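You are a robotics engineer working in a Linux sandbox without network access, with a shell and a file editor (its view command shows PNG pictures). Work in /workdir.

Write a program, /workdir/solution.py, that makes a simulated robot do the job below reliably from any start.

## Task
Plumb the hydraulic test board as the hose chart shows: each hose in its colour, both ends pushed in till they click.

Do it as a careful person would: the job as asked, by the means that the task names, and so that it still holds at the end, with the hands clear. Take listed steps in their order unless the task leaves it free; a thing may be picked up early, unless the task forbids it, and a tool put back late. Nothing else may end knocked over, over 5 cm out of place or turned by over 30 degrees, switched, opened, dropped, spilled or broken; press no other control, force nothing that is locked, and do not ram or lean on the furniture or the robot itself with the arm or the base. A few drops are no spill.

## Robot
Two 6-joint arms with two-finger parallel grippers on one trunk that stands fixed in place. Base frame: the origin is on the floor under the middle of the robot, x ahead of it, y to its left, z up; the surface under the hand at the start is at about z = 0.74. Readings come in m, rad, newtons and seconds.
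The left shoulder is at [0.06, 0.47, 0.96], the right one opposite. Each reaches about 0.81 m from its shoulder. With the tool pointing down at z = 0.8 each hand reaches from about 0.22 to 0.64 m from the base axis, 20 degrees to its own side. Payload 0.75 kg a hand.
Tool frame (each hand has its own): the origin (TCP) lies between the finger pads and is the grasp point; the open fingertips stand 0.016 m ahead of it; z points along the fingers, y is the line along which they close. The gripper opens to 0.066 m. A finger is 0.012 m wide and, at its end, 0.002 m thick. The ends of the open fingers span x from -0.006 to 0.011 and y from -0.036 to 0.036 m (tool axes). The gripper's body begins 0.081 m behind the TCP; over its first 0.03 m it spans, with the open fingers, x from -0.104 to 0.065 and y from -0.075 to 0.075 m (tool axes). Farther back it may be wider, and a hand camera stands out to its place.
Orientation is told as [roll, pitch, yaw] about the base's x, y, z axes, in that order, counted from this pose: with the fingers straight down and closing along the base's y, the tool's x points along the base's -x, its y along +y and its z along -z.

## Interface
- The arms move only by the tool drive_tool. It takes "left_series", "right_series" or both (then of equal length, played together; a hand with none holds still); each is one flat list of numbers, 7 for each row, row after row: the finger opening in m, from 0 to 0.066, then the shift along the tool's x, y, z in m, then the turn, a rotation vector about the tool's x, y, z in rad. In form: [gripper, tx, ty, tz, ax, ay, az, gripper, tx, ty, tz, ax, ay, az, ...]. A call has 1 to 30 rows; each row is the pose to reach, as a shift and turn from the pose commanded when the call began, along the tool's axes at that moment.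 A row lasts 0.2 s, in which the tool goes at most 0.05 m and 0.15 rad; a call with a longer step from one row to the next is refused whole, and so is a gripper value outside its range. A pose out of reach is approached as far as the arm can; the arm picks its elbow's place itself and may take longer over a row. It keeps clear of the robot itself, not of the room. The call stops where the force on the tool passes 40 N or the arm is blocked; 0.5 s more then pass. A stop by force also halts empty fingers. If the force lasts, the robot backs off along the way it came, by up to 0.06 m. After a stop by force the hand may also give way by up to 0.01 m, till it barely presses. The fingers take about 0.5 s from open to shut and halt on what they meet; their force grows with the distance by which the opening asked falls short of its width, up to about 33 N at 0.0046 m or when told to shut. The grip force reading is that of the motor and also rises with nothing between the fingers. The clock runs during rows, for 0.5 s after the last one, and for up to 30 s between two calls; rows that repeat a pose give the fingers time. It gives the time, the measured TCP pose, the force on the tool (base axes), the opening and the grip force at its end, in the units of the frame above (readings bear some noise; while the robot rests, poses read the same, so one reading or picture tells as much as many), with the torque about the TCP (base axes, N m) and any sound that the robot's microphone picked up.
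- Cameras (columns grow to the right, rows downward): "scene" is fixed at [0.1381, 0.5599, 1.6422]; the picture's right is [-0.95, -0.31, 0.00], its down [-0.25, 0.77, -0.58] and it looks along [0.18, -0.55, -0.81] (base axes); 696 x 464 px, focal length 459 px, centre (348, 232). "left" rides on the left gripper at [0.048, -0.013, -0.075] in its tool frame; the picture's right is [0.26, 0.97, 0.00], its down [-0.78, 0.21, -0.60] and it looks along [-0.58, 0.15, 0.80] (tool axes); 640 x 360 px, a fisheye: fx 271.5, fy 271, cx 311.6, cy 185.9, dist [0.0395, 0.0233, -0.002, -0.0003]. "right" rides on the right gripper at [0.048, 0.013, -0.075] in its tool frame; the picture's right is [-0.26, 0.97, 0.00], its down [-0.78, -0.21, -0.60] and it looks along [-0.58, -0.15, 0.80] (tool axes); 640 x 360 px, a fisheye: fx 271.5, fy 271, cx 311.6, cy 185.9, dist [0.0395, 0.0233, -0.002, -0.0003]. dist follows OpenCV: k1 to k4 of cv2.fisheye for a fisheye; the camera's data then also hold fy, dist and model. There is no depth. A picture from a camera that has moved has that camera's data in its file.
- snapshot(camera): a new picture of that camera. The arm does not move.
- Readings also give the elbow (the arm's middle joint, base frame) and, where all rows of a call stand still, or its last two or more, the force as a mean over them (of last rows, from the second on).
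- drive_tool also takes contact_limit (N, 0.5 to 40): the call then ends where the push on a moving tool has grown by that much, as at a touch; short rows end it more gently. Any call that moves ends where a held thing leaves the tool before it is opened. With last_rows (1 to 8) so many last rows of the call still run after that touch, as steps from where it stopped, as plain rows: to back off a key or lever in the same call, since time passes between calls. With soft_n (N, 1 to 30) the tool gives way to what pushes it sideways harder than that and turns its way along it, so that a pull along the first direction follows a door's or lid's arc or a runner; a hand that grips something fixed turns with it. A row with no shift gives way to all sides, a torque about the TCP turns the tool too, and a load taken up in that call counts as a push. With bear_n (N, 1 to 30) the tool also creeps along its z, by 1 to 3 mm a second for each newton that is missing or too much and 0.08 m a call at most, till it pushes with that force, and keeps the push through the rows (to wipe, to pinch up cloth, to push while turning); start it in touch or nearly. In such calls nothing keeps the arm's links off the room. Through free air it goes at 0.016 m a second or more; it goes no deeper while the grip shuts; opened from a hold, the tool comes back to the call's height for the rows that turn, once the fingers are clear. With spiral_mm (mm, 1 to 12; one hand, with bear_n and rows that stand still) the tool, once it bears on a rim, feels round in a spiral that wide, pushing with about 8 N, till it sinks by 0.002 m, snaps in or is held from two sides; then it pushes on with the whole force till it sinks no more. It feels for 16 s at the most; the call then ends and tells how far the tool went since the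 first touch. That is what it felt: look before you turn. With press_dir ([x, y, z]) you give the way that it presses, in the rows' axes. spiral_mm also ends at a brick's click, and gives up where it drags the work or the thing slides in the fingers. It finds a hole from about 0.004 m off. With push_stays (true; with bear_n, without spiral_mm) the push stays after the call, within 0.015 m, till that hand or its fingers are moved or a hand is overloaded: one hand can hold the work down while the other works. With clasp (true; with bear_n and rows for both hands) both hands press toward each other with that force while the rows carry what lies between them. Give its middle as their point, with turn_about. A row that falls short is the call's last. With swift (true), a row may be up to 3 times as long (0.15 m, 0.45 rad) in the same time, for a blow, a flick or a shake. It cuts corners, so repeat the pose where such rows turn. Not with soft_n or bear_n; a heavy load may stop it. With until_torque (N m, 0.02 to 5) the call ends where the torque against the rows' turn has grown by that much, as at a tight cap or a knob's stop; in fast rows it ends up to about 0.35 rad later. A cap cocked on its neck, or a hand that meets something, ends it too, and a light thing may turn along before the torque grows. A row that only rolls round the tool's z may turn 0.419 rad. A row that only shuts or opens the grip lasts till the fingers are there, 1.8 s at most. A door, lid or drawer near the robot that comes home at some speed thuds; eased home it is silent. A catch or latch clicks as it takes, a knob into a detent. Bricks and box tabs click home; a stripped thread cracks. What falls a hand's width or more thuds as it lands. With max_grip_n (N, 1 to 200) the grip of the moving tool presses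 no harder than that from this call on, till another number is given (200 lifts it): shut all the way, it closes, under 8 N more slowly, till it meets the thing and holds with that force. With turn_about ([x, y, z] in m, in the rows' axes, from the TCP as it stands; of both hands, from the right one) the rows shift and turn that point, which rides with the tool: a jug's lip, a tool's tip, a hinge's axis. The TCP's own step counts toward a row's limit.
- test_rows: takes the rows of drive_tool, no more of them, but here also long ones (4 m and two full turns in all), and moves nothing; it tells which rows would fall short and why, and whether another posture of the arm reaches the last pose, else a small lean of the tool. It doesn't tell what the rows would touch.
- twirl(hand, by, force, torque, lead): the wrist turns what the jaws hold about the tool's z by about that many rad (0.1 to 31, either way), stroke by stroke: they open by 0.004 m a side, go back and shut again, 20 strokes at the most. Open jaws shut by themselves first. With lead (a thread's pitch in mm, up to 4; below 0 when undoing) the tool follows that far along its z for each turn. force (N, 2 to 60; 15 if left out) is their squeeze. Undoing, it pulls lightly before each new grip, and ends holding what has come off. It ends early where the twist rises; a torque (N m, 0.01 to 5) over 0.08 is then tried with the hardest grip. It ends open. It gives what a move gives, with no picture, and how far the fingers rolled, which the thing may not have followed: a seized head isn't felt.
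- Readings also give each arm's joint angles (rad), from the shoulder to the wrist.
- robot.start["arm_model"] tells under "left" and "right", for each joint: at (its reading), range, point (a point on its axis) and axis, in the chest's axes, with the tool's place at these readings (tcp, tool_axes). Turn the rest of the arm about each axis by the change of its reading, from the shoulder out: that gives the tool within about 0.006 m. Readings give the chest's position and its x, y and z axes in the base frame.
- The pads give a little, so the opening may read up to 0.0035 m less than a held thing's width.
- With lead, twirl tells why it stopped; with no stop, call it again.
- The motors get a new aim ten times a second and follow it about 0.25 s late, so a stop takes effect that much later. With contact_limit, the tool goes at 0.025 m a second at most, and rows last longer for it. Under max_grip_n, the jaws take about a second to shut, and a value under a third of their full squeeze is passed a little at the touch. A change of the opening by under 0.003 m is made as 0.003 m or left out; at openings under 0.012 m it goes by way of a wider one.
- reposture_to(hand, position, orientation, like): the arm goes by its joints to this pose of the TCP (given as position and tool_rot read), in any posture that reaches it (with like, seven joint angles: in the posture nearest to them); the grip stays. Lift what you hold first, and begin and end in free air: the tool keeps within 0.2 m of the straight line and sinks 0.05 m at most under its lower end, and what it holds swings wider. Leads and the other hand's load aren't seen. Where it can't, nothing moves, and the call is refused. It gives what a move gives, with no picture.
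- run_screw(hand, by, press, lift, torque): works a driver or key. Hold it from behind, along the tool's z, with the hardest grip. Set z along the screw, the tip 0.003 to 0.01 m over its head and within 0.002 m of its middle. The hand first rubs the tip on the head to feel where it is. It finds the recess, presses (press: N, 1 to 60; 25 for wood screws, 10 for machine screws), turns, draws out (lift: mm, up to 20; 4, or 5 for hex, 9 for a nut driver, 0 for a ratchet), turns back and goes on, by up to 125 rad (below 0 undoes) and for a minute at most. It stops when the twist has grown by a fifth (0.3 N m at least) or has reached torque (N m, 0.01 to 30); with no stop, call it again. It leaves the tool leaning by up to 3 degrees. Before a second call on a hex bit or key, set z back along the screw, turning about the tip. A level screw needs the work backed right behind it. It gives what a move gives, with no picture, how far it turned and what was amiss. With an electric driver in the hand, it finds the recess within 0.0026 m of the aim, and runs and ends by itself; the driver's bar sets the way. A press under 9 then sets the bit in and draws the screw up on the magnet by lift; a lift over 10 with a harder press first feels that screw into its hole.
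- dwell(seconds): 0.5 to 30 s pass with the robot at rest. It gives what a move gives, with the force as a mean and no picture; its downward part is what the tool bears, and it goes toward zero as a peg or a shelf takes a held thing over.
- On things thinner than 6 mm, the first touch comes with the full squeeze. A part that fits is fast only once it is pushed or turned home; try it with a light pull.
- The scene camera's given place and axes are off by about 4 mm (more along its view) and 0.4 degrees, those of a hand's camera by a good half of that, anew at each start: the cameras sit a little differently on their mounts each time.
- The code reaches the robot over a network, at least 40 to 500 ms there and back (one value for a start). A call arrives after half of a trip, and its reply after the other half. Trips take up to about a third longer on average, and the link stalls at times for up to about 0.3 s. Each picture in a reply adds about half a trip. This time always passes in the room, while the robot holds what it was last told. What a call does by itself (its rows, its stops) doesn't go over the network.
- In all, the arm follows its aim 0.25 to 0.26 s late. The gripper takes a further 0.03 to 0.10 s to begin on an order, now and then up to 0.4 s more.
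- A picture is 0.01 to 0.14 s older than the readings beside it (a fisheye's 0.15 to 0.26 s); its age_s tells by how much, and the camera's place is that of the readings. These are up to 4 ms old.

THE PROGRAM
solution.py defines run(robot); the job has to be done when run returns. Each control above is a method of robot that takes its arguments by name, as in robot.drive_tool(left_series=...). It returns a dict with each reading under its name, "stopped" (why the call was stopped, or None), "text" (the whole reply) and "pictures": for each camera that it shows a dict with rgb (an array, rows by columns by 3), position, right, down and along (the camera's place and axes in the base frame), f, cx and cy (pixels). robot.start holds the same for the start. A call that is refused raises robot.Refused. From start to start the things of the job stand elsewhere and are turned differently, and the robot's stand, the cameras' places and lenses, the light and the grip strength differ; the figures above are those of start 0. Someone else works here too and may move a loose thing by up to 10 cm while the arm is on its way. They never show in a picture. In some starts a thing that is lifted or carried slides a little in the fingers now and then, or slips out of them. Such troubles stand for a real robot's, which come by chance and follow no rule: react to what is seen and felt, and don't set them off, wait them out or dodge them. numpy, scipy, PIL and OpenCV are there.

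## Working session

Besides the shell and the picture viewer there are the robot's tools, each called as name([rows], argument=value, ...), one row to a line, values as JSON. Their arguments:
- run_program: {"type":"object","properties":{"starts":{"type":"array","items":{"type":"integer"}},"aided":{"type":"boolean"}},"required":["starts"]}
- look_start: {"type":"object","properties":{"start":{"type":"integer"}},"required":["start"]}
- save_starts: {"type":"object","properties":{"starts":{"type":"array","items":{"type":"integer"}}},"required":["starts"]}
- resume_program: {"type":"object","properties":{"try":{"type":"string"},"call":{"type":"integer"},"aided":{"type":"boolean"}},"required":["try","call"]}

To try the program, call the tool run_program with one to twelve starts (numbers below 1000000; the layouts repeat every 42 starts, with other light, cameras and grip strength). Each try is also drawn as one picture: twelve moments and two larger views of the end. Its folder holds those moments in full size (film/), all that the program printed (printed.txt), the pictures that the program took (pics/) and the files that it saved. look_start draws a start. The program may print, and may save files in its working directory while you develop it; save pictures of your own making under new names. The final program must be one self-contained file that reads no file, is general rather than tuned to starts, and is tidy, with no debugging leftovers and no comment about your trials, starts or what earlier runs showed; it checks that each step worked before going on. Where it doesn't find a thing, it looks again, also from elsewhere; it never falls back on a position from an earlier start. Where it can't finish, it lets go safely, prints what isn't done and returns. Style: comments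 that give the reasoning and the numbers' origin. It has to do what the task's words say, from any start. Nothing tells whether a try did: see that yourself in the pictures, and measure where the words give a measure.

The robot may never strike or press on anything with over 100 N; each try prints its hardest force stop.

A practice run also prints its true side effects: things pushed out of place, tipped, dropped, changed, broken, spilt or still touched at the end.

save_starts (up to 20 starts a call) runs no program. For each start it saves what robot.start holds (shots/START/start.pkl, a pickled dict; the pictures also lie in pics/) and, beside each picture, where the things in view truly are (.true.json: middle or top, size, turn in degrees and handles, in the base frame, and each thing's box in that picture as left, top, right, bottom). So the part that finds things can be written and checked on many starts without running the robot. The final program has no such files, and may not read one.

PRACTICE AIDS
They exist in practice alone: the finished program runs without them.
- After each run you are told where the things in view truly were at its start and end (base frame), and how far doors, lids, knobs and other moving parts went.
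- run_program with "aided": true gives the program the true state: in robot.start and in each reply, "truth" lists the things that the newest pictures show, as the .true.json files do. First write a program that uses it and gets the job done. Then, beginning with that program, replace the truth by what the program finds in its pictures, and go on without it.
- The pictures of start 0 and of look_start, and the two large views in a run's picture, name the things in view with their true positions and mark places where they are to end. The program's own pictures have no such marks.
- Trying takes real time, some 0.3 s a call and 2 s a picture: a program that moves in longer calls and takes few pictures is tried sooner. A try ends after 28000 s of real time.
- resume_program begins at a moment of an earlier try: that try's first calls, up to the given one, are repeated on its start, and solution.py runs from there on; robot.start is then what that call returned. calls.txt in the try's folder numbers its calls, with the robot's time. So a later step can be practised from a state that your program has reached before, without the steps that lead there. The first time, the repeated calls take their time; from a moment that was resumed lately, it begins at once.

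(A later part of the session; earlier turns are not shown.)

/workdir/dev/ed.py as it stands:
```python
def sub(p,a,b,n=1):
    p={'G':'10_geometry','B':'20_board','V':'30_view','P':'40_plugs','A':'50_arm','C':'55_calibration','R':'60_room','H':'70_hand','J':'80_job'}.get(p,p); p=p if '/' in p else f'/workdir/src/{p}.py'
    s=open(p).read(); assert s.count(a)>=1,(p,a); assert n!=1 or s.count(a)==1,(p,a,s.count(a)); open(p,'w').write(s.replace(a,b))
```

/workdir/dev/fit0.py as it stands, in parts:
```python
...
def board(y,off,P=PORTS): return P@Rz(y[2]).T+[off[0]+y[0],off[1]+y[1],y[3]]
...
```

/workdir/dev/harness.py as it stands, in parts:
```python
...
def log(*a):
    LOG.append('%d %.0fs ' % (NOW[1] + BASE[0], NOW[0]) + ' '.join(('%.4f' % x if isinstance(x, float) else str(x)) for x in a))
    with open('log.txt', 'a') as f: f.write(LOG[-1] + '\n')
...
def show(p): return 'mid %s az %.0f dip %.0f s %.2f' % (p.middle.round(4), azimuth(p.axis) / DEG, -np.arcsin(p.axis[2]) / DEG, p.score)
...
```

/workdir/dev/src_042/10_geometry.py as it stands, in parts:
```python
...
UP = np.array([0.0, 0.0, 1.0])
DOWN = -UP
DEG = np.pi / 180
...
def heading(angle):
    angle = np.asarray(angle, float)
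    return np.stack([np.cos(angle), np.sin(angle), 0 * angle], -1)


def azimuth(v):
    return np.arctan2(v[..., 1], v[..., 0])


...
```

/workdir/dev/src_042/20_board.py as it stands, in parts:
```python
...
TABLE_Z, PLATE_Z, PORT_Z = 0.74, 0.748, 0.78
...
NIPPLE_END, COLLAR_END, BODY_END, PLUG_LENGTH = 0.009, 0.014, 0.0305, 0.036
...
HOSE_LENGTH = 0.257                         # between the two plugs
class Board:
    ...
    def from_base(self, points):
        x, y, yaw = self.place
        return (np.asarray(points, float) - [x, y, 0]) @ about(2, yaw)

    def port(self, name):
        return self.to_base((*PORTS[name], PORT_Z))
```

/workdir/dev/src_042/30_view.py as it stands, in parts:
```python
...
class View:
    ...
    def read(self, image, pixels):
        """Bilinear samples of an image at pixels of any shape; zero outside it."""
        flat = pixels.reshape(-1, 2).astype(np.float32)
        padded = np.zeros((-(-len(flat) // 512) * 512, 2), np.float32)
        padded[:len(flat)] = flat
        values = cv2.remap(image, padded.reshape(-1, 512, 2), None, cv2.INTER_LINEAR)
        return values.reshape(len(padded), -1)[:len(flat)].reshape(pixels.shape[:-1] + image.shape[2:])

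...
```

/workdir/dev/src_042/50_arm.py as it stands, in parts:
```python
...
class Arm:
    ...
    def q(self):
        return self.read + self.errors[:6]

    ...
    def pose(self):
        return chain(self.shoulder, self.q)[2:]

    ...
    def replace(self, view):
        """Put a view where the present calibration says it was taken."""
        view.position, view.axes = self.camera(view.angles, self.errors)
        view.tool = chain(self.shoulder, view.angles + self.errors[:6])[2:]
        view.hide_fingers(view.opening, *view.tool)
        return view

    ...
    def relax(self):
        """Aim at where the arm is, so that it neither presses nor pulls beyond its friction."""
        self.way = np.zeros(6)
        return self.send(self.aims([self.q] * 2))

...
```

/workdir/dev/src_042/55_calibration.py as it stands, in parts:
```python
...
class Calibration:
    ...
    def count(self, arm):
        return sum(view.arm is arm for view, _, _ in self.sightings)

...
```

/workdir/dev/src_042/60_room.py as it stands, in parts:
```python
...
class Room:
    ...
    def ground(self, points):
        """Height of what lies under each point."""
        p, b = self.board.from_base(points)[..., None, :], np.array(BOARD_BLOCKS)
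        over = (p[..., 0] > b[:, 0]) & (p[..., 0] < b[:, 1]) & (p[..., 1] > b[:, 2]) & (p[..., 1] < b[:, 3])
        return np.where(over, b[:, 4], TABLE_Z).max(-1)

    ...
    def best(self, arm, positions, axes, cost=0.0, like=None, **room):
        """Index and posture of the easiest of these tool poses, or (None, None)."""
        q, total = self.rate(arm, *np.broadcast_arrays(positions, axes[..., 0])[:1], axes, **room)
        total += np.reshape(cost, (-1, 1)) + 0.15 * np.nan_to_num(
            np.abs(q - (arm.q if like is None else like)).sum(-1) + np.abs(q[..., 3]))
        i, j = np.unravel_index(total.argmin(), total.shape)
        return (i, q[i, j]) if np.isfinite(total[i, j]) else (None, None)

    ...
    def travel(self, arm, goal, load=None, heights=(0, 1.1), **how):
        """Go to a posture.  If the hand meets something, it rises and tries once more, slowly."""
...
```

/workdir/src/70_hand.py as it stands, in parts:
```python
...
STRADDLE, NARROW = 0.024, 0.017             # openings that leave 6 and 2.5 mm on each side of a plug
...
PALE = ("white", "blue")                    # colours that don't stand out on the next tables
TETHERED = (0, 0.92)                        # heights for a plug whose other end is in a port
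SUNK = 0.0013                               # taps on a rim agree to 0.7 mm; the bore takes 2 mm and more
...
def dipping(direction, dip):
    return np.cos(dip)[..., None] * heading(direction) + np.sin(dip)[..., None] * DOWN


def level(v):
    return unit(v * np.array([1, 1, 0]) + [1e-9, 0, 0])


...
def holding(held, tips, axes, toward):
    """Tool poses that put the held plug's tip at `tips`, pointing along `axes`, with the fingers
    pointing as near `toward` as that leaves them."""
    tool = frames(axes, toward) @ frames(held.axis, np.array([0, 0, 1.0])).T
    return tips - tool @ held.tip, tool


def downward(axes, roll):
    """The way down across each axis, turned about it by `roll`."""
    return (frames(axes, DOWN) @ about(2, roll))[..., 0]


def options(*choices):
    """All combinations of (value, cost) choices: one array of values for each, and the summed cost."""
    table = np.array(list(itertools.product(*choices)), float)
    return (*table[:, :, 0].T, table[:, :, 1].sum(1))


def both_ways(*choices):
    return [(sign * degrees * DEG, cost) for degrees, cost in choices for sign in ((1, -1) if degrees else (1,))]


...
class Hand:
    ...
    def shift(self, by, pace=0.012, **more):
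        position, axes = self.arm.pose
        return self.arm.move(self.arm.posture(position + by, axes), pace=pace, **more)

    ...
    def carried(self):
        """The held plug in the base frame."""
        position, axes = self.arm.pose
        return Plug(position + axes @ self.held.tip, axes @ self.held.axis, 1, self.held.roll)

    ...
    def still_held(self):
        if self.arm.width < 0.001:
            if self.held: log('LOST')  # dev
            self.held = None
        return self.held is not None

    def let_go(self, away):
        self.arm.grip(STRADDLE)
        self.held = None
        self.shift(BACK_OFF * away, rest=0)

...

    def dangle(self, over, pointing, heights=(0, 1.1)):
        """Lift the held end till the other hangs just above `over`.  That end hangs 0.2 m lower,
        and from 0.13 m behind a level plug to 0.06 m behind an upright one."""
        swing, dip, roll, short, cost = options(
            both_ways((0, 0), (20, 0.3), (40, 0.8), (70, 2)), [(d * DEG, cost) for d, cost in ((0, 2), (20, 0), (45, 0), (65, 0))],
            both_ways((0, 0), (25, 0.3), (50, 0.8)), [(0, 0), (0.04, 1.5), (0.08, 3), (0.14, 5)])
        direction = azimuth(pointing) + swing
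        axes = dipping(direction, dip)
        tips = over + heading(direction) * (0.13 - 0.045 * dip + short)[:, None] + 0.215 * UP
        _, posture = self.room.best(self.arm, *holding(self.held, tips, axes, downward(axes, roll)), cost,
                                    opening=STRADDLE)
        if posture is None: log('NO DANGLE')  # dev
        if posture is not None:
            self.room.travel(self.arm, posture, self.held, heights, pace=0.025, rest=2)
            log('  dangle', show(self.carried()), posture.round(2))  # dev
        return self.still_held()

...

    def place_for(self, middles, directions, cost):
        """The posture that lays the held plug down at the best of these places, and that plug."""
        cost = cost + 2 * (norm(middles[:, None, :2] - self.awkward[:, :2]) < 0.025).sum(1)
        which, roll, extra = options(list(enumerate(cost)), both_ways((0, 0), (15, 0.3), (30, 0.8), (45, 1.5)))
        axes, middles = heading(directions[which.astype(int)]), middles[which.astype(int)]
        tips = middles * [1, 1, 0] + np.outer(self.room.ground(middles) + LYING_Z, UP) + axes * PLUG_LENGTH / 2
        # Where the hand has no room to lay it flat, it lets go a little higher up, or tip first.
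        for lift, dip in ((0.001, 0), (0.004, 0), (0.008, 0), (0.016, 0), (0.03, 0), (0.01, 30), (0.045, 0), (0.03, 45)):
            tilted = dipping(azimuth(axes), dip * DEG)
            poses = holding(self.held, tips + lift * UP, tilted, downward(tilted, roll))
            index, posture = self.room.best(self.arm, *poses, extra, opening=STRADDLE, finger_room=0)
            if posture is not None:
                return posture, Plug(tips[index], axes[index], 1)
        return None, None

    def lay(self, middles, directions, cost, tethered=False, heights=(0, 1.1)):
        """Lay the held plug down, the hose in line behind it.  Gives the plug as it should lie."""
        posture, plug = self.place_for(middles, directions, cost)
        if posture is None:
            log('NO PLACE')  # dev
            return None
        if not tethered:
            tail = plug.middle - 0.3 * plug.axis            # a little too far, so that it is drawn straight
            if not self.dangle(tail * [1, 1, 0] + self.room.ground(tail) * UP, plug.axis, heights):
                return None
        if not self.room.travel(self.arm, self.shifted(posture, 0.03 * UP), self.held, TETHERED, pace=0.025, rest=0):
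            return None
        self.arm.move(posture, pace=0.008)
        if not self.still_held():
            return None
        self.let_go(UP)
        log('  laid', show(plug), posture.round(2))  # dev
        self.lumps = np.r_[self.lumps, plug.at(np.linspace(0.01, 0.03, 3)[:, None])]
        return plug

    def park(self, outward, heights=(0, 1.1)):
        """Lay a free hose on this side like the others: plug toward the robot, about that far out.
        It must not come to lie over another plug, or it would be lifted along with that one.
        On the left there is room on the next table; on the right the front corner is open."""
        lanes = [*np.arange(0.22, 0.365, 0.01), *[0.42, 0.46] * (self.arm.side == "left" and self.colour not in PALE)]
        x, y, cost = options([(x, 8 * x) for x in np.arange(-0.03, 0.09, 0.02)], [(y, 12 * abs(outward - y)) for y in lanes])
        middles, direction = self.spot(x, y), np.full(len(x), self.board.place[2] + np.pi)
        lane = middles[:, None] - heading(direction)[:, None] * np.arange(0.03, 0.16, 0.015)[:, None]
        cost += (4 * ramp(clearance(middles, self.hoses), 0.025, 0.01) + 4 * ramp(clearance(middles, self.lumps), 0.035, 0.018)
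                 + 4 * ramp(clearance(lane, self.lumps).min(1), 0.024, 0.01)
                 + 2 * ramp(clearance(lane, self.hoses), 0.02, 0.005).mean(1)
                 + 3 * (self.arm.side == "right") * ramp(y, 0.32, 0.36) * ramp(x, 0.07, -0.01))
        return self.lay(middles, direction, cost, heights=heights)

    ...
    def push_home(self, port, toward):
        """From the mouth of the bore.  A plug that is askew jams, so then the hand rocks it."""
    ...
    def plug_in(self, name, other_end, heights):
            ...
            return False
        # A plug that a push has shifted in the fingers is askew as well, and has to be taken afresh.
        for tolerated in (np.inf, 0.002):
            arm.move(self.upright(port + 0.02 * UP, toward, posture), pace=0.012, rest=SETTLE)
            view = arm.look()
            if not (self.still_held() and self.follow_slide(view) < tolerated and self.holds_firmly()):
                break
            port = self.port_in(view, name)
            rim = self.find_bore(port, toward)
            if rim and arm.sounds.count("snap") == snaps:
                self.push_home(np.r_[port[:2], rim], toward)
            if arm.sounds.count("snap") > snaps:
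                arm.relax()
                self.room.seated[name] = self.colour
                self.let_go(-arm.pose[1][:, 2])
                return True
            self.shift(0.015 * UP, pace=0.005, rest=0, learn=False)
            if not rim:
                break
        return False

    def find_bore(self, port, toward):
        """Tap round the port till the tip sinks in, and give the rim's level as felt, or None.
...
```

resume_program(try="044_start89", call=753, aided=true)

```text
start 89: the program ran to its end; ended at 1713 s after 54 calls; force stops 2, the hardest at 43 N; side effects: none; picture: runs/048_start89/film.png
truly, at the start (base frame, m): red hose middle [0.41, 0.272, 0.743]; red hose end middle [0.264, 0.274, 0.746], turned -90.0 degrees; red hose end middle [0.556, 0.274, 0.746], turned -90.0 degrees; blue hose middle [0.477, -0.221, 0.743]; blue hose end middle [0.331, -0.211, 0.746], turned -93.0 degrees; blue hose end middle [0.623, -0.226, 0.746], turned -93.0 degrees; yellow hose middle [0.38, 0.312, 0.743]; yellow hose end middle [0.233, 0.312, 0.746], turned -91.0 degrees; yellow hose end middle [0.526, 0.308, 0.746], turned -91.0 degrees; yellow hose middle [0.432, -0.268, 0.743]; yellow hose end middle [0.286, -0.264, 0.746], turned -92.0 degrees; yellow hose end middle [0.578, -0.275, 0.746], turned -92.0 degrees; green hose middle [0.519, 0.377, 0.743]; green hose end middle [0.373, 0.392, 0.746], turned -97.0 degrees; green hose end middle [0.665, 0.37, 0.746], turned -93.0 degrees; green hose middle [0.394, -0.152, 0.743]
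truly, at the end (base frame, m): red hose middle [0.349, 0.16, 0.831]; red hose end middle [0.3, 0.197, 0.789], turned -128.0 degrees; red hose end middle [0.41, 0.194, 0.789], turned -117.0 degrees; blue hose middle [0.382, 0.141, 0.833]; blue hose end middle [0.3, 0.159, 0.789], turned 152.0 degrees; blue hose end middle [0.48, 0.169, 0.789], turned -20.0 degrees; yellow hose middle [0.384, 0.079, 0.852]; yellow hose end middle [0.3, 0.083, 0.789], turned -96.0 degrees; yellow hose end middle [0.455, 0.099, 0.789], turned 41.0 degrees; yellow hose middle [0.342, 0.075, 0.834]; yellow hose end middle [0.3, 0.121, 0.789], turned -146.0 degrees; yellow hose end middle [0.385, 0.099, 0.789], turned -40.0 degrees; green hose middle [0.386, 0.024, 0.851]; green hose end middle [0.3, 0.007, 0.789], turned 0.0 degrees; green hose end middle [0.455, 0.018, 0.789], turned -125.0 degrees; green hose middle [0.357, 0.064, 0.845]
```

```bash
cd /workdir; cut -c1-200 runs/048_start89/log.txt; ls runs/048_start89/pics | head -50
```

```text
755 1628s  loose end? ['mid [ 0.3094 -0.1982  0.7491] az -1 dip 8 s 0.74', 'mid [0.4153 0.0927 0.7857] az -105 dip 11 s 0.55']
759 1638s   close look mid [ 0.3094 -0.1988  0.7477] az -2 dip -1 s 0.85 
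761 1644s   above mid [ 0.3094 -0.1989  0.7476] az -2 dip -3 s 0.85 now 0.78 LOOSE [90. 24.  0.  1.  4.] 0.0240 [ 0.85  0.46  2.05 -0.03  0.61  0.91]
764 1648s   picked mid [ 0.3094 -0.1989  0.7475] az -2 dip -3 s 0.85  miss [-0.2  0.4  0.1] theta -90.8 back 23.6 n -3.8 y 0.2 w 0.0118
767 1650s SNAP picked
771 1656s SNAP down
774 1658s SNAP open
777 1660s SNAP up
780 1665s SNAP 3s
780 1665s   laid mid [ 0.3943 -0.2574  0.7461] az -64 dip 0 s 1.00 [0.58 0.53 1.91 0.02 0.7  1.67]
782 1671s  loose end? ['mid [ 0.3335 -0.1909  0.7515] az 10 dip -1 s 0.76', 'mid [ 0.4176 -0.0796  0.7982] az 139 dip 23 s 0.43', 'mid [ 0.4923 -0.0491  0.7607] az -178 dip -20 s 0.37']
786 1682s   close look mid [ 0.3338 -0.1909  0.7481] az 10 dip -1 s 0.84 
788 1688s   above mid [ 0.3339 -0.1908  0.7477] az 10 dip 2 s 0.84 now 0.79 LOOSE [90. 24.  0.  0.  4.] 0.0240 [ 0.81  0.51  1.96 -0.01  0.66 -2.49]
791 1694s   picked mid [ 0.3339 -0.1908  0.7475] az 10 dip 2 s 0.82  miss [0.7 0.3 0.1] theta 89.5 back 23.7 n 4.1 y 0.8 w 0.0114
794 1695s SNAP picked
798 1702s SNAP down
801 1705s SNAP open
804 1707s SNAP up
807 1712s SNAP 3s
807 1712s   laid mid [ 0.3096 -0.2788  0.7461] az -88 dip 0 s 1.00 [ 0.68  0.38  2.23 -0.01  0.54 -0.92]
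807 1712s END
807 1712s real 176 cpu 10
820_right.json
820_right.png
822_right.json
822_right.png
824_right.json
824_right.png
826_right.json
826_right.png
828_right.json
828_right.png
831_scene.json
831_scene.png
832_right.json
832_right.png
835_scene.json
835_scene.png
836_right.json
836_right.png
838_scene.json
838_scene.png
839_right.json
839_right.png
841_scene.json
841_scene.png
842_right.json
842_right.png
844_scene.json
844_scene.png
845_right.json
845_right.png
847_right.json
847_right.png
849_right.json
849_right.png
851_right.json
851_right.png
853_right.json
853_right.png
855_right.json
855_right.png
858_scene.json
858_scene.png
859_right.json
859_right.png
862_scene.json
862_scene.png
863_right.json
863_right.png
865_scene.json
865_scene.png
```

```bash
cd /workdir; python3 - <<'E'
import glob,cv2,numpy as np
S=sorted(glob.glob('runs/048_start89/pics/*_scene.png'))
rows=[]
for f in S[:10]:
    k=int(f.split('/')[-1][:3]); a=cv2.imread(f); b=cv2.imread(f.replace('%d_scene'%k,'%d_right'%(k+1)))
    a=cv2.resize(a[120:300,300:540],(480,360),interpolation=cv2.INTER_CUBIC)
    rows.append(np.hstack([a,b[:,80:560]]))
cv2.imwrite('v/a.png',np.hstack([np.vstack(rows[:5]),np.vstack(rows[5:])]))
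E
```

```text
(no output)
```

View /workdir/v/a.png

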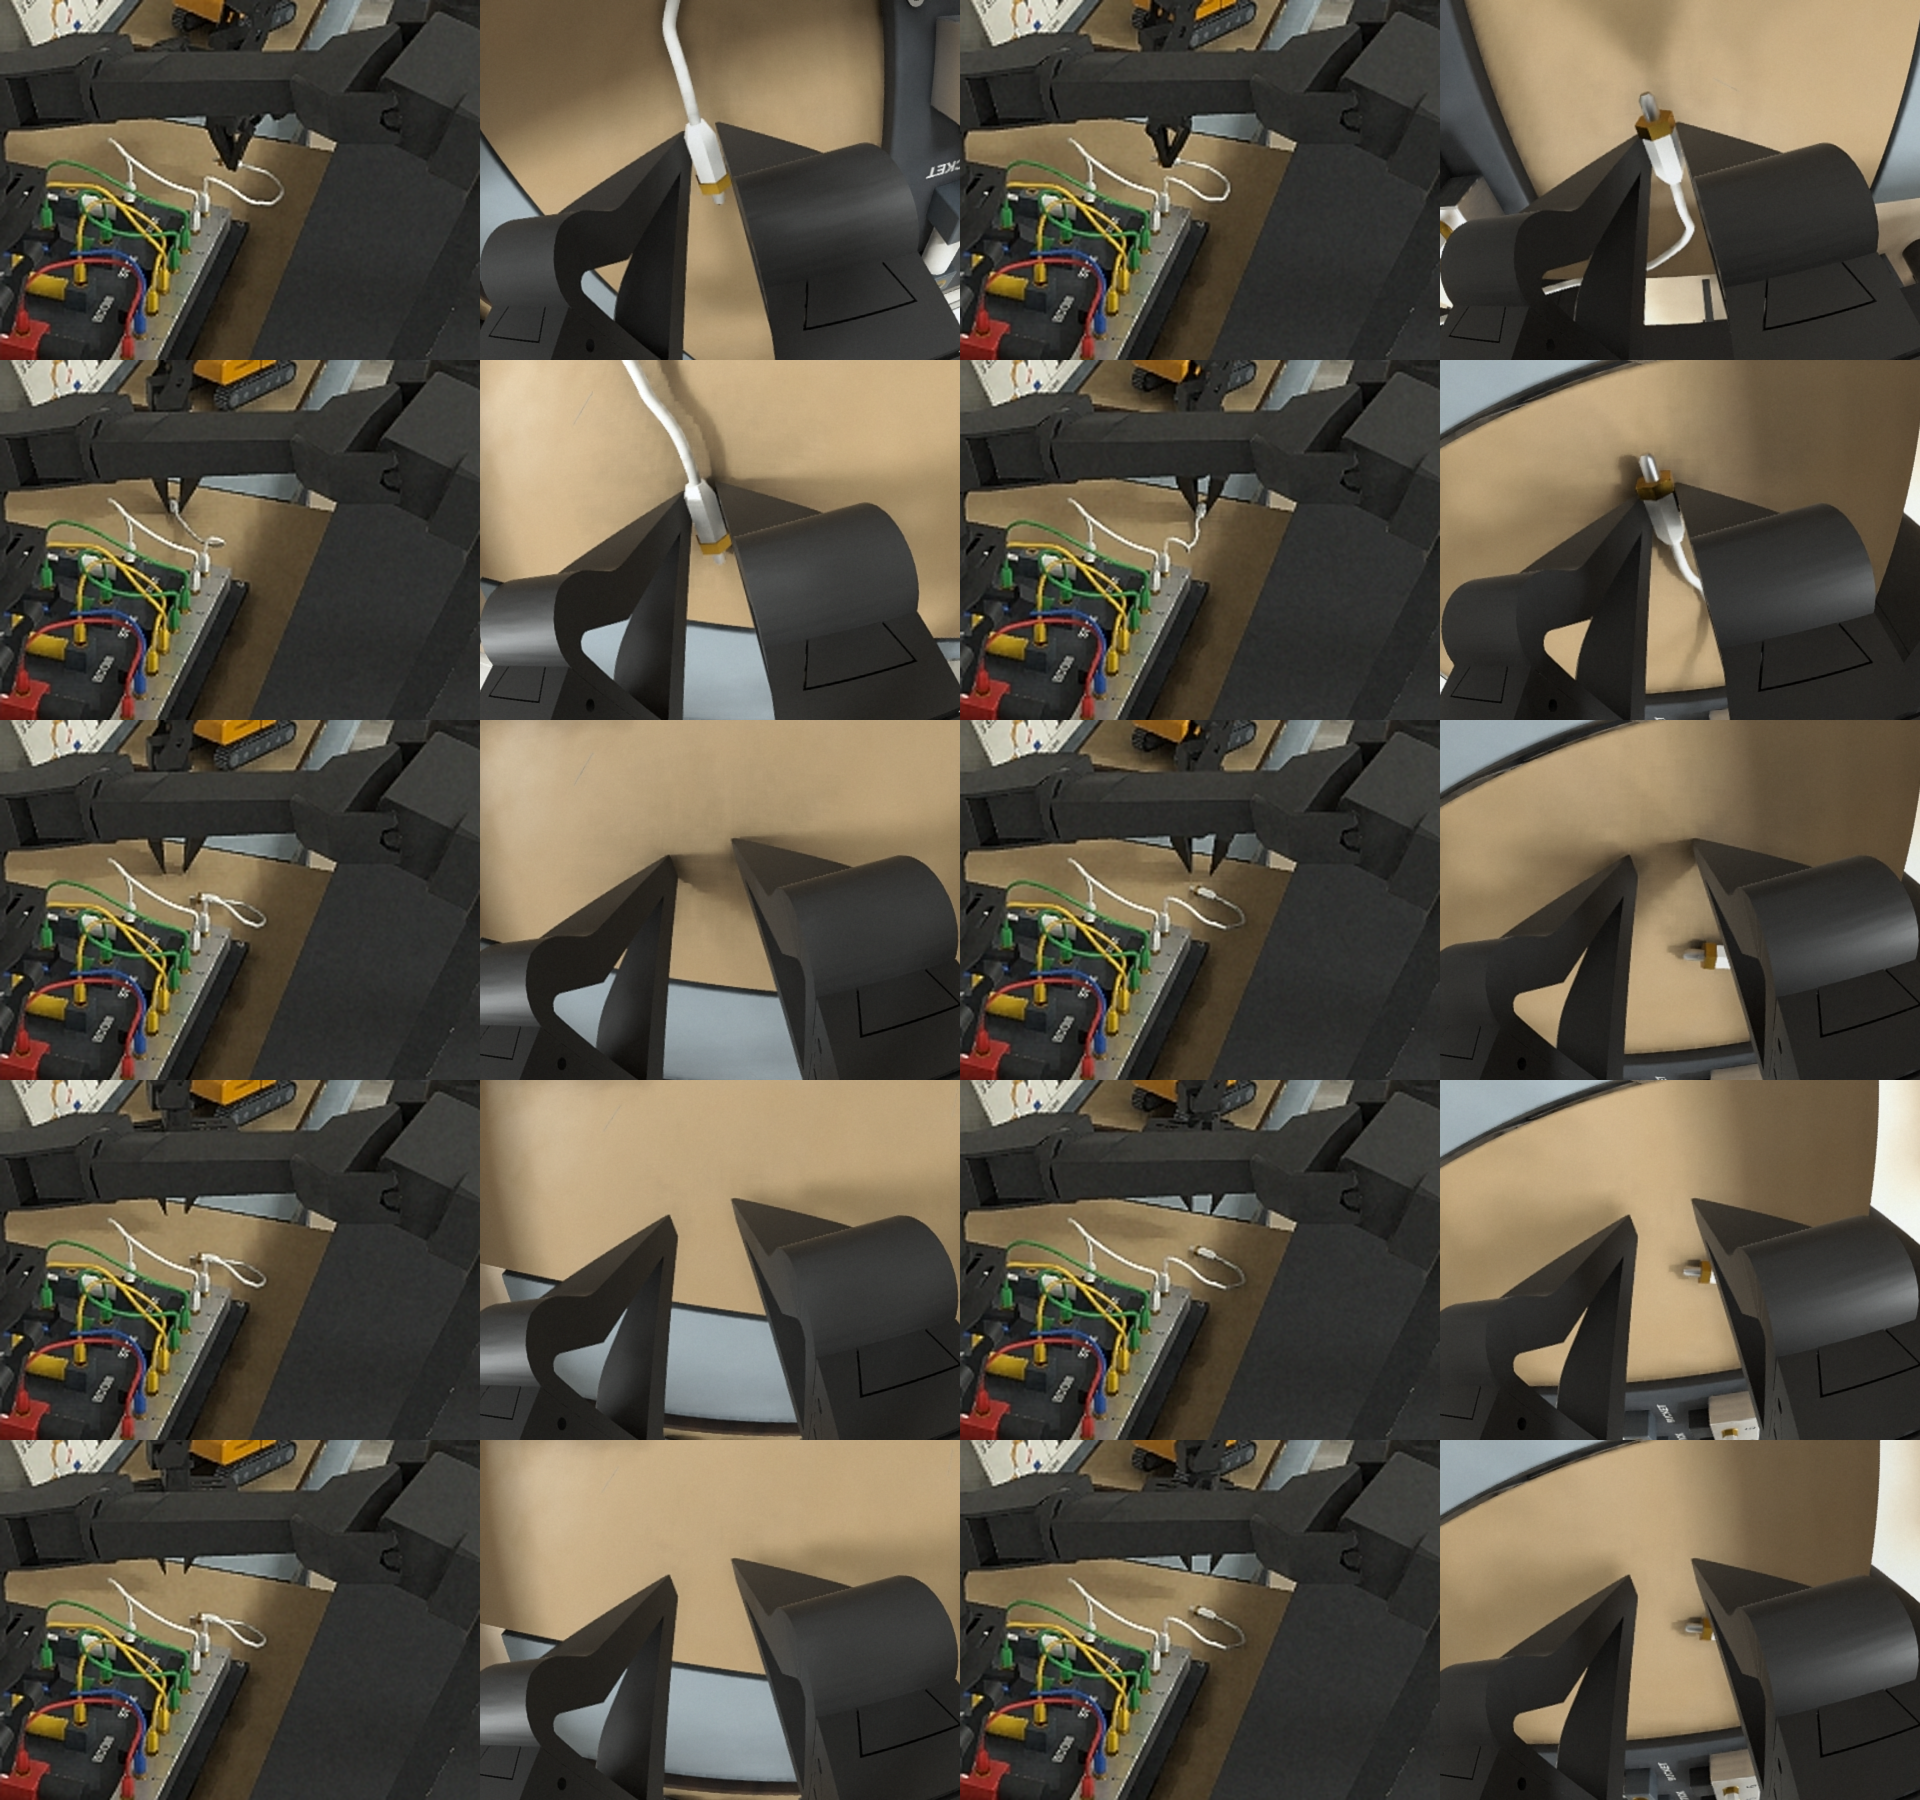

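```bash
cd /workdir; python3 dev/j1.py 41 | cut -c1-230 | tail -50; d=runs/044_start95; grep -n -A28 'rock' $d/log.txt | grep -B6 -A22 -m1 STOPPED | cut -c1-260
```

```text
041_start42 292 1 az -85            theta 50.9 back 21.9 n 0.7 w0.0122 slide 0.5 dip 89 | tap 2.0 0.1 -2.7 | p 3.5 0.8 -5.6 F33 SNAP r -0.1 0.6 -11.5 F12
041_start43 370 boom base az -95    theta 51.8 back 24.4 n 2.1 w0.0107 slide 3.5 dip 72 | tap 0.3 -2.7 -0.1 | p 5.5 -3.8 -5.4 F24 r 3.9 -8.0 -12.2 F11 r 2.3 -8.4 -13.1 F13 slide -6.5
041_start44 299 1 az -80            theta 53.1 back 25.3 n 1.6 w0.0121 slide 0.5 dip 87 | tap 4.2 -0.5 -2.3 | p 5.8 0.1 -5.2 F33 r 6.5 0.2 -6.1 F15 r 6.6 0.2 -6.4 F25 slide -0.5
041_start44 311 1 az -80            theta 53.1 back 25.3 n 1.6 w0.0121 slide -0.5 dip 80 | tap 4.9 -0.5 -1.7 | p 7.4 0.1 -4.0 F32 r 7.6 0.1 -5.0 F16 r 7.7 0.2 -5.0 F29
041_start44 445 P az -90            theta 52.3 back 25.4 n 0.0 w0.0121 slide -1.0 dip 84 | tap 0.4 -0.2 -3.2 | p 2.3 -0.2 -6.9 F32 r 1.7 -0.2 -8.9 F10 r 1.4 -0.3 -9.1 F12 slide -2.5
041_start45 465 stick rod az 85     theta 51.8 back 23.1 n 2.2 w0.0122 slide 5.0 dip 88 | tap 5.7 0.5 -2.3 | p 8.5 0.2 -4.8 F28 r 10.1 0.6 -7.2 F14 r 9.8 0.7 -7.4 F24 slide -5.5
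041_start46 547 P az -15            theta 52.3 back 23.9 n 0.4 w0.0122 slide 0.0 dip 89 | tap 1.2 0.0 -2.4 | p 3.3 -0.3 -5.9 F29 SNAP r -1.5 -0.3 -12.0 F2
041_start46 632 stick rod az 85     theta 52.3 back 24.5 n 2.9 w0.0122 slide -1.0 dip 84 | tap -0.4 -0.1 -4.3 | p -0.1 -0.7 -6.2 F32 SNAP r -4.1 -0.3 -14.3 F18
041_start46 683 bucket base az 65   theta 55.7 back 24.0 n 4.5 w0.0122 slide -0.5  | tap 0.7 -0.5 -3.8 | p 2.0 -0.9 -4.9 F29 SNAP r -1.9 -0.5 -11.1 F10
041_start46 710 6 az 15             theta 51.7 back 20.6 n 0.5 w0.0122 slide -0.5  | tap 0.9 -0.2 -2.9 | p 3.1 -0.1 -6.3 F28 SNAP r 0.4 -0.5 -10.7 F10
041_start46 736 bucket rod az 85    theta 51.7 back 25.2 n 1.5 w0.0122 slide 0.0  | tap 0.2 -0.4 -3.2 | p 1.3 -0.6 -5.5 F30 r 1.9 -0.3 -8.8 F16 r 0.9 -0.4 -9.1 F25 slide -4.0
041_start46 765 bucket rod az 85    theta 51.9 back 24.9 n 3.4 w0.0122 slide -0.5  | tap 0.1 -0.1 -3.5 | p 0.9 -0.8 -4.9 F27 r 2.1 -0.5 -7.5 F16 r 1.8 -0.5 -7.8 F27 slide -4.0
041_start46 796 bucket rod az 85    theta 52.0 back 23.4 n 4.5 w0.0122 slide -1.0  | tap -0.8 -0.1 -3.8 | p 0.3 -0.8 -6.7 F27 r 0.4 -0.5 -7.4 F16 r 0.3 -0.3 -8.1 F26 slide -2.5
041_start52 596 bucket rod az 85    theta 56.7 back 24.7 n 4.9 w0.0121 slide 0.5  | tap -3.1 0.3 -3.6 | p -3.0 -0.3 -7.5 F30 SNAP r -4.5 0.0 -11.7 F10
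041_start53 526 5 az 80             theta 51.8 back 23.8 n 0.2 w0.0122 slide 0.5  | tap 1.7 -0.0 -4.6 | p 3.8 -0.2 -8.0 F31 SNAP r -0.5 0.3 -13.8 F1
041_start53 554 bucket base az 65   theta 51.9 back 24.3 n 1.9 w0.0122 slide 0.0  | tap 0.7 0.6 -2.1 | p 1.7 0.2 -6.3 F28 SNAP r -1.6 0.4 -11.9 F7
041_start53 581 6 az 80             theta 52.5 back 23.3 n 4.4 w0.0122 slide -0.5  | tap 1.7 0.3 -2.4 | p 2.9 -0.0 -6.5 F32 r 3.3 0.4 -9.2 F7 r 3.2 0.4 -9.1 F21 slide -5.0
041_start53 639 bucket rod az 85    theta 59.8 back 26.7 n 3.0 w0.0122 slide 0.0  | tap 1.9 0.3 -3.4 | p 4.0 0.5 -7.5 F30 r 2.1 0.7 -10.0 F12 r 2.1 0.3 -10.5 F27 slide -6.5
041_start57 415 pump az -85         theta 70.8 back 24.3 n -0.1 w0.0115 slide 0.5 dip 88 | tap 1.0 -0.0 -2.7 | p 1.1 0.1 -7.8 F29 r 1.0 0.0 -10.5 F8 r 1.0 0.0 -10.8 F12 slide -6.0
041_start61 185 3 az -85            theta 52.3 back 23.5 n -0.7 w0.0122 slide -1.0 dip 87 | tap 1.4 0.6 -2.9 | p 1.9 1.2 -7.9 F26 SNAP r -0.6 1.3 -14.1 F13
041_start61 563 bucket base az 60   theta 63.4 back 22.8 n 3.8 w0.0120 slide 0.0  | tap 1.2 -0.0 -2.9 | p 2.7 -0.4 -8.6 F34 SNAP r 1.1 -0.1 -12.4 F21
44_start103 440 P az -95            theta 52.2 back 25.1 n 0.1 w0.0122 slide 0.5 dip 81 | tap 4.8 -1.0 -1.6 | p 6.0 -0.7 -4.8 F34 r 8.3 -0.8 -6.4 F11 r 8.7 -0.8 -6.8 F14 slide -3.0
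044_start84 592 5 az 85             theta 51.9 back 23.0 n -0.5 w0.0122 slide 0.0  | tap 1.7 0.2 -2.5 | p 4.1 -0.0 -6.1 F30 STOP r 4.3 0.2 -6.5 F2 r 4.0 0.1 -6.4 F21 slide -2.5
044_start84 704 bucket rod az 85    theta 56.7 back 23.1 n 3.0 w0.0120 slide 0.0  | tap 1.2 0.4 -2.7 | p 2.3 0.1 -8.0 F26 r 2.2 0.1 -8.1 F17 r 2.1 0.0 -8.3 F25 slide -3.0
044_start84 740 bucket rod az 85    theta 52.1 back 24.7 n 0.6 w0.0122 slide 0.0  | tap 1.0 0.0 -3.2 | p 2.0 -0.4 -6.4 F26 SNAP r -0.3 0.2 -12.1 F12
044_start85 538 stick rod az 85     theta 51.2 back 22.7 n 4.3 w0.0115 slide 0.5 dip 76 | tap 4.2 -0.1 -2.1 | p 6.5 -0.7 -4.7 F31 r 7.6 -0.4 -5.8 F17 r 7.7 -0.3 -5.9 F25 slide -2.5
044_start86 444 pump az -85         theta 52.2 back 25.6 n -1.3 w0.0121 slide 0.0 dip 87 | tap 2.6 0.1 -3.9 | p 3.9 0.3 -6.3 F26 SNAP r 0.4 -0.1 -12.5 F8
044_start88 322 boom base az -100   theta 51.8 back 24.6 n 4.8 w0.0120 slide -1.5 dip 66 | tap 4.7 -0.2 -1.6 | p 10.2 0.1 -8.6 F22 r 11.5 -0.6 -10.2 F8 r 12.3 -0.8 -11.5 F10 slide -4.0
044_start88 658 bucket rod az 85    theta 52.4 back 21.9 n 0.5 w0.0120 slide 0.0  | tap 0.7 -1.0 -2.5 | p 2.2 -1.1 -6.0 F28 r 2.2 -0.8 -8.5 F13 r 2.2 -0.9 -8.7 F26 slide -3.0
044_start89 277 2 az -85            theta 51.5 back 22.3 n 0.3 w0.0122 slide 0.5 dip 90 | tap 0.6 1.1 -0.8 | p 2.4 -0.6 -13.4 F25 r -0.8 -0.8 -13.2 F16 r -1.1 -1.0 -13.2 F14 slide -11.0
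044_start89 497 P az -85            theta 52.4 back 24.9 n -0.3 w0.0122 slide 0.5 dip 87 | tap 3.6 -0.3 -1.3 | p 4.3 0.2 -9.7 F25 SNAP r 1.9 -0.1 -12.4 F17
044_start89 612 4 az 90             theta 51.8 back 20.4 n 0.1 w0.0122 slide -0.5 dip 90 | tap 1.1 -0.2 -2.5 | p 2.2 -0.4 -5.6 F26 SNAP STOP r -2.2 -0.2 -11.5 F4
044_start89 669 5 az 85             theta 52.7 back 23.3 n 1.2 w0.0122 slide 0.0  | tap 0.6 -0.4 -2.6 | p 1.5 -0.5 -6.2 F32 SNAP r -1.0 -0.4 -12.4 F10
044_start89 905 bucket rod az 85    theta 69.5 back 22.5 n -0.4 w0.0118 slide 0.0  | tap -0.4 -0.4 -3.8 | p 0.4 -0.7 -9.1 F29 SNAP r -2.6 -0.2 -15.2 F13
044_start90 307 boom rod az -75     theta 51.7 back 21.4 n 4.2 w0.0106 slide 2.5 dip 85 | tap 4.4 -0.1 -2.6 | p 5.5 0.3 -5.5 F31 STOP r 5.1 0.1 -6.6 F2 r 5.1 -0.0 -6.3 F8 slide -1.0
044_start92 345 boom base az -95    theta 53.3 back 23.5 n 3.4 w0.0122 slide 0.0 dip 82 | tap 2.5 -0.1 -2.8 | p 3.2 0.6 -8.5 F28 r 3.1 0.5 -8.7 F13 r 3.0 0.4 -8.8 F13 slide -3.5
044_start93 275 boom rod az -75     theta 51.6 back 22.3 n 3.7 w0.0120 slide 3.0 dip 90 | tap 1.6 -0.5 -3.1 | p 1.4 0.2 -5.0 F29 SNAP r 1.8 0.2 -9.6 F11
044_start93 602 bucket base az 65   theta 51.7 back 23.2 n 4.5 w0.0114 slide -0.5  | tap 1.4 -0.2 -2.2 | p 3.5 -0.5 -3.2 F33 r 4.9 -0.3 -4.2 F13 r 5.0 -0.3 -4.3 F14 slide -2.5
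044_start93 659 6 az 90             theta 52.0 back 25.0 n -0.1 w0.0122 slide 0.0  | tap 1.3 0.5 -2.5 | p 1.7 -0.1 -7.0 F29 SNAP r 1.5 0.5 -9.2 F15
044_start95 333 boom base az -95    theta 52.3 back 23.7 n 0.7 w0.0120 slide 2.0 dip 86 | tap -0.4 0.2 -3.1 | p 0.2 0.8 -6.0 F29 r -0.1 0.5 -6.4 F17 r 0.3 0.2 -8.5 F11 STOP STOP slide 1.0
044_start95 611 tank az -80         theta 57.2 back 23.4 n -0.3 w0.0122 slide 5.5 dip 77 | tap 0.6 0.4 -2.7 | p 1.4 1.0 -2.0 F35 r 0.2 -0.1 -5.3 F13 r -8.1 -0.2 -14.9 F12 slide -12.0
044_start95 753 stick base az 70    theta 52.2 back 22.6 n 4.9 w0.0117 slide 0.5 dip 89 | tap 0.2 -0.3 -3.7 | p 1.6 -0.9 -6.9 F30 SNAP r 0.0 -0.4 -11.0 F13
044_start95 863 bucket base az 65   theta 52.2 back 24.0 n 2.7 w0.0122 slide 0.5  | tap 0.5 -0.3 -3.4 | p 2.0 -0.5 -6.2 F31 SNAP r -1.1 -0.1 -11.4 F7
044_start95 892 6 az 85             theta 52.3 back 24.8 n 2.9 w0.0122 slide 0.5  | tap 0.1 0.0 -3.0 | p 0.9 -0.5 -6.8 F30 r 1.0 0.0 -9.6 F22 r 1.0 -0.2 -9.9 F25 slide -3.0
044_start97 415 P az -95            theta 57.0 back 25.0 n -0.4 w0.0122 slide -0.5 dip 85 | tap 3.2 -1.1 -2.5 | p 4.2 -0.5 -8.3 F28 SNAP r 3.3 -0.9 -11.4 F8
376 331
139:334 753s   rock   tip -0.1 0.5 -6.1 [ 7.8 -6.1 17. ]
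140:335 756s   rock   tip 0.3 0.2 -8.2 [ 11.4 -12.3  11. ]
141-336 758s STOPPED left joints allow a turn about the tool's z of: [4.014, -1.92] | stops so far: 1, the hardest at 40 N | stopped in row 4 (left hand): the force on the tool passed its limit at 40 N (the readings are f
142-337 759s STOPPED left joints allow a turn about the tool's z of: [4.014, -1.92] | stops so far: 2, the hardest at 40 N | stopped in row 3 (left hand): the force on the tool passed its limit at 40 N (the readings are f
143-337 759s MISS [-0.01  0.05 -0.   -0.03  0.03  0.04]
144-338 759s   hold: slide 1.0 score 0.39 w 0.0117 [true [-0.1 -3.1  0.4] dip 83]
145-338 759s   rings 0 [0. 0. 0.]
146-339 761s STOPPED left joints allow a turn about the tool's z of: [4.014, -1.92] | stops so far: 3, the hardest at 40 N | stopped in row 3 (left hand): the force on the tool passed its limit at 40 N (the readings are f
147-339 761s   tap    tip -1.6 -0.3 -6.6 [ 3.5 -3.6  0. ]
148-340 763s STOPPED left joints allow a turn about the tool's z of: [4.014, -1.92] | stops so far: 4, the hardest at 40 N | stopped in row 4 (left hand): the force on the tool passed its limit at 40 N (the readings are f
149-340 763s TROUBLE 4.0017 3
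150-341 765s STOPPED left joints allow a turn about the tool's z of: [4.189, -1.92] | stops so far: 5, the hardest at 40 N | stopped in row 3 (left hand): the force on the tool passed its limit at 40 N (the readings are f
151-341 765s MISS [ 0.25  0.05 -0.01  1.36 -2.04 -1.72]
152-342 766s STOPPED left joints allow a turn about the tool's z of: [4.189, -1.745] | stops so far: 6, the hardest at 40 N | stopped in row 3 (left hand): the force on the tool passed its limit at 40 N (the readings are 
153-342 766s MISS [-0.    0.06  0.   -0.06  0.03  0.08]
154-343 768s STOPPED left joints allow a turn about the tool's z of: [4.189, -1.745] | stops so far: 7, the hardest at 40 N | stopped in row 3 (left hand): the force on the tool passed its limit at 40 N (the readings are 
155-343 768s MISS [ 0.25  0.04 -0.02  1.41 -2.03 -1.78]
156-344 770s STOPPED left joints allow a turn about the tool's z of: [4.189, -1.745] | stops so far: 8, the hardest at 40 N | stopped in row 4 (left hand): the force on the tool passed its limit at 40 N (the readings are 
157-344 770s MISS [-0.    0.06 -0.01 -0.05  0.03  0.06]
158-346 772s   ck
159-346 772s == plug yellow boom base anchor 1
160-350 781s  loose end? []
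161-352 784s  loose end? ['mid [0.4252 0.0148 0.7873] az -5 dip 14 s 0.49[true [ 29.8 -14.8   1.7] dip 87]', 'mid [0.3992 0.0255 0.7944] az -172 dip 46 s 0.49[true [-14.2 -25.5  -2.4] dip 88]']
162-354 788s  loose end? ['mid [0.3829 0.0047 0.7932] az 148 dip 48 s 0.68[true [ 2.1 -4.7 -1.2] dip 88]', 'mid [ 0.4378 -0.033   0.7563] az 147 dip -5 s 0.58[true [17.2 33.  32.7] dip 87]']
163-356 794s   draw out 0.009607004 0.023910973 0.053354
```

```bash
cd /workdir/dev; sed -n '/def place_for/,/return None, None/p' ../src/70_hand.py; cat > e1.py <<'E'
from ed import sub
import re
s=open('../src/70_hand.py').read()
a=s.index('    def dangle(self'); b=s.index('    def place_for(self')
s=s[:a]+'''    def hang(self, over, pointing, **how):
        """Lift the held end till the other hangs AIRBORNE above `over`.  That one's tip hangs 0.085 m
        behind the held one's, and 0.274 m lower if the held plug is level, less as it points down."""
        swing, dip, roll, short, cost = options(
            both_ways((0, 0), (20, 0.3), (40, 0.8), (70, 2)), [(d * DEG, cost) for d, cost in ((0, 2), (20, 0), (45, 0), (65, 0))],
            both_ways((0, 0), (25, 0.3), (50, 0.8)), [(0, 0), (0.04, 1.5), (0.08, 3), (0.14, 5)])
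        direction = azimuth(pointing) + swing
        axes = dipping(direction, dip)
        tips = over + heading(direction) * (0.085 + short)[:, None] + (AIRBORNE + 0.274 - 0.055 * dip)[:, None] * UP
        _, posture = self.room.best(self.arm, *holding(self.held, tips, axes, downward(axes, roll)), cost,
                                    opening=STRADDLE)
        if posture is None: log('NO DANGLE')  # dev
        return posture is not None and self.room.travel(self.arm, posture, self.held, pace=0.025, **how)

    def peel(self):
        """Lift a free hose toward its far end, unless that leads among the finished ones.  Drawn away
        lengthwise, it would drag along any hose that lies across it, even over the table's edge."""
        plug = self.carried()
        tail = plug.middle - (HOSE_LENGTH + PLUG_LENGTH) * level(plug.axis)
        if not self.room.seated or self.board.from_base(tail)[1] * self.arm.outward > 0.16:
            self.hang(tail * [1, 1, 0] + TABLE_Z * UP, plug.axis, rest=3)
            log('  peel', show(self.carried()), self.arm.q.round(2))  # dev
        self.still_held()

    def dangle(self, over, pointing):
        """Carry a free hose high, and stand its other end on this point.  Tells whether it is still held.
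        A hose creeps after the hand with a time constant of 1.5 s, so it gets 3 s to catch up."""
        if self.hang(over, pointing, heights=(1.0, 1.1), rest=15):
            self.shift(AIRBORNE * DOWN, rest=0)
            log('  dangle', show(self.carried()), self.arm.q.round(2))  # dev
        return self.still_held()

'''+s[b:]
open('../src/70_hand.py','w').write(s)
sub('H','TETHERED = (0, 0.92) ','AIRBORNE = 0.04                             # a hanging end this high clears other hoses and the manifold\nTETHERED = (0, 0.92) ')
sub('H','def lay(self, middles, directions, cost, tethered=False, heights=(0, 1.1)):','def lay(self, middles, directions, cost, tethered=False):')
sub('H','''            tail = plug.middle - 0.3 * plug.axis            # a little too far, so that it is drawn straight
            if not self.dangle(tail * [1, 1, 0] + self.room.ground(tail) * UP, plug.axis, heights):''','''            tail = plug.middle - 0.32 * plug.axis           # 1 cm too far, so that it is drawn straight
            if not self.dangle(tail * [1, 1, 0] + self.room.ground(tail) * UP, plug.axis):''')
sub('H','def park(self, outward, heights=(0, 1.1)):','def park(self, outward):')
sub('H','return self.lay(middles, direction, cost, heights=heights)','return self.lay(middles, direction, cost)')
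sub('H','''            rim = self.find_bore(port, toward)
            if rim and arm.sounds.count("snap") == snaps:
                self.push_home(np.r_[port[:2], rim], toward)
            if arm.sounds.count("snap") > snaps:
                arm.relax()
                self.room.seated[name] = self.colour
                self.let_go(-arm.pose[1][:, 2])
                return True
            self.shift(0.015 * UP, pace=0.005, rest=0, learn=False)
            if not rim:
                break
        return False
''','''            rim = self.find_bore(port, toward)
            if not rim:
                self.lift_out()
                break
            if self.seat(rim, toward, snaps):
                arm.relax()
                self.room.seated[name] = self.colour
                self.let_go(-arm.pose[1][:, 2])
                return True
        return False
''')
open('/dev/null')
E
echo
```

```text
    def place_for(self, middles, directions, cost):
        """The posture that lays the held plug down at the best of these places, and that plug."""
        cost = cost + 2 * (norm(middles[:, None, :2] - self.awkward[:, :2]) < 0.025).sum(1)
        which, roll, extra = options(list(enumerate(cost)), both_ways((0, 0), (15, 0.3), (30, 0.8), (45, 1.5)))
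        axes, middles = heading(directions[which.astype(int)]), middles[which.astype(int)]
        tips = middles * [1, 1, 0] + np.outer(self.room.ground(middles) + LYING_Z, UP) + axes * PLUG_LENGTH / 2
        # Where the hand has no room to lay it flat, it lets go a little higher up, or tip first.
        for lift, dip in ((0.001, 0), (0.004, 0), (0.008, 0), (0.016, 0), (0.03, 0), (0.01, 30), (0.045, 0), (0.03, 45)):
            tilted = dipping(azimuth(axes), dip * DEG)
            poses = holding(self.held, tips + lift * UP, tilted, downward(tilted, roll))
            index, posture = self.room.best(self.arm, *poses, extra, opening=STRADDLE, finger_room=0)
            if posture is not None:
                return posture, Plug(tips[index], axes[index], 1)
        return None, None
```

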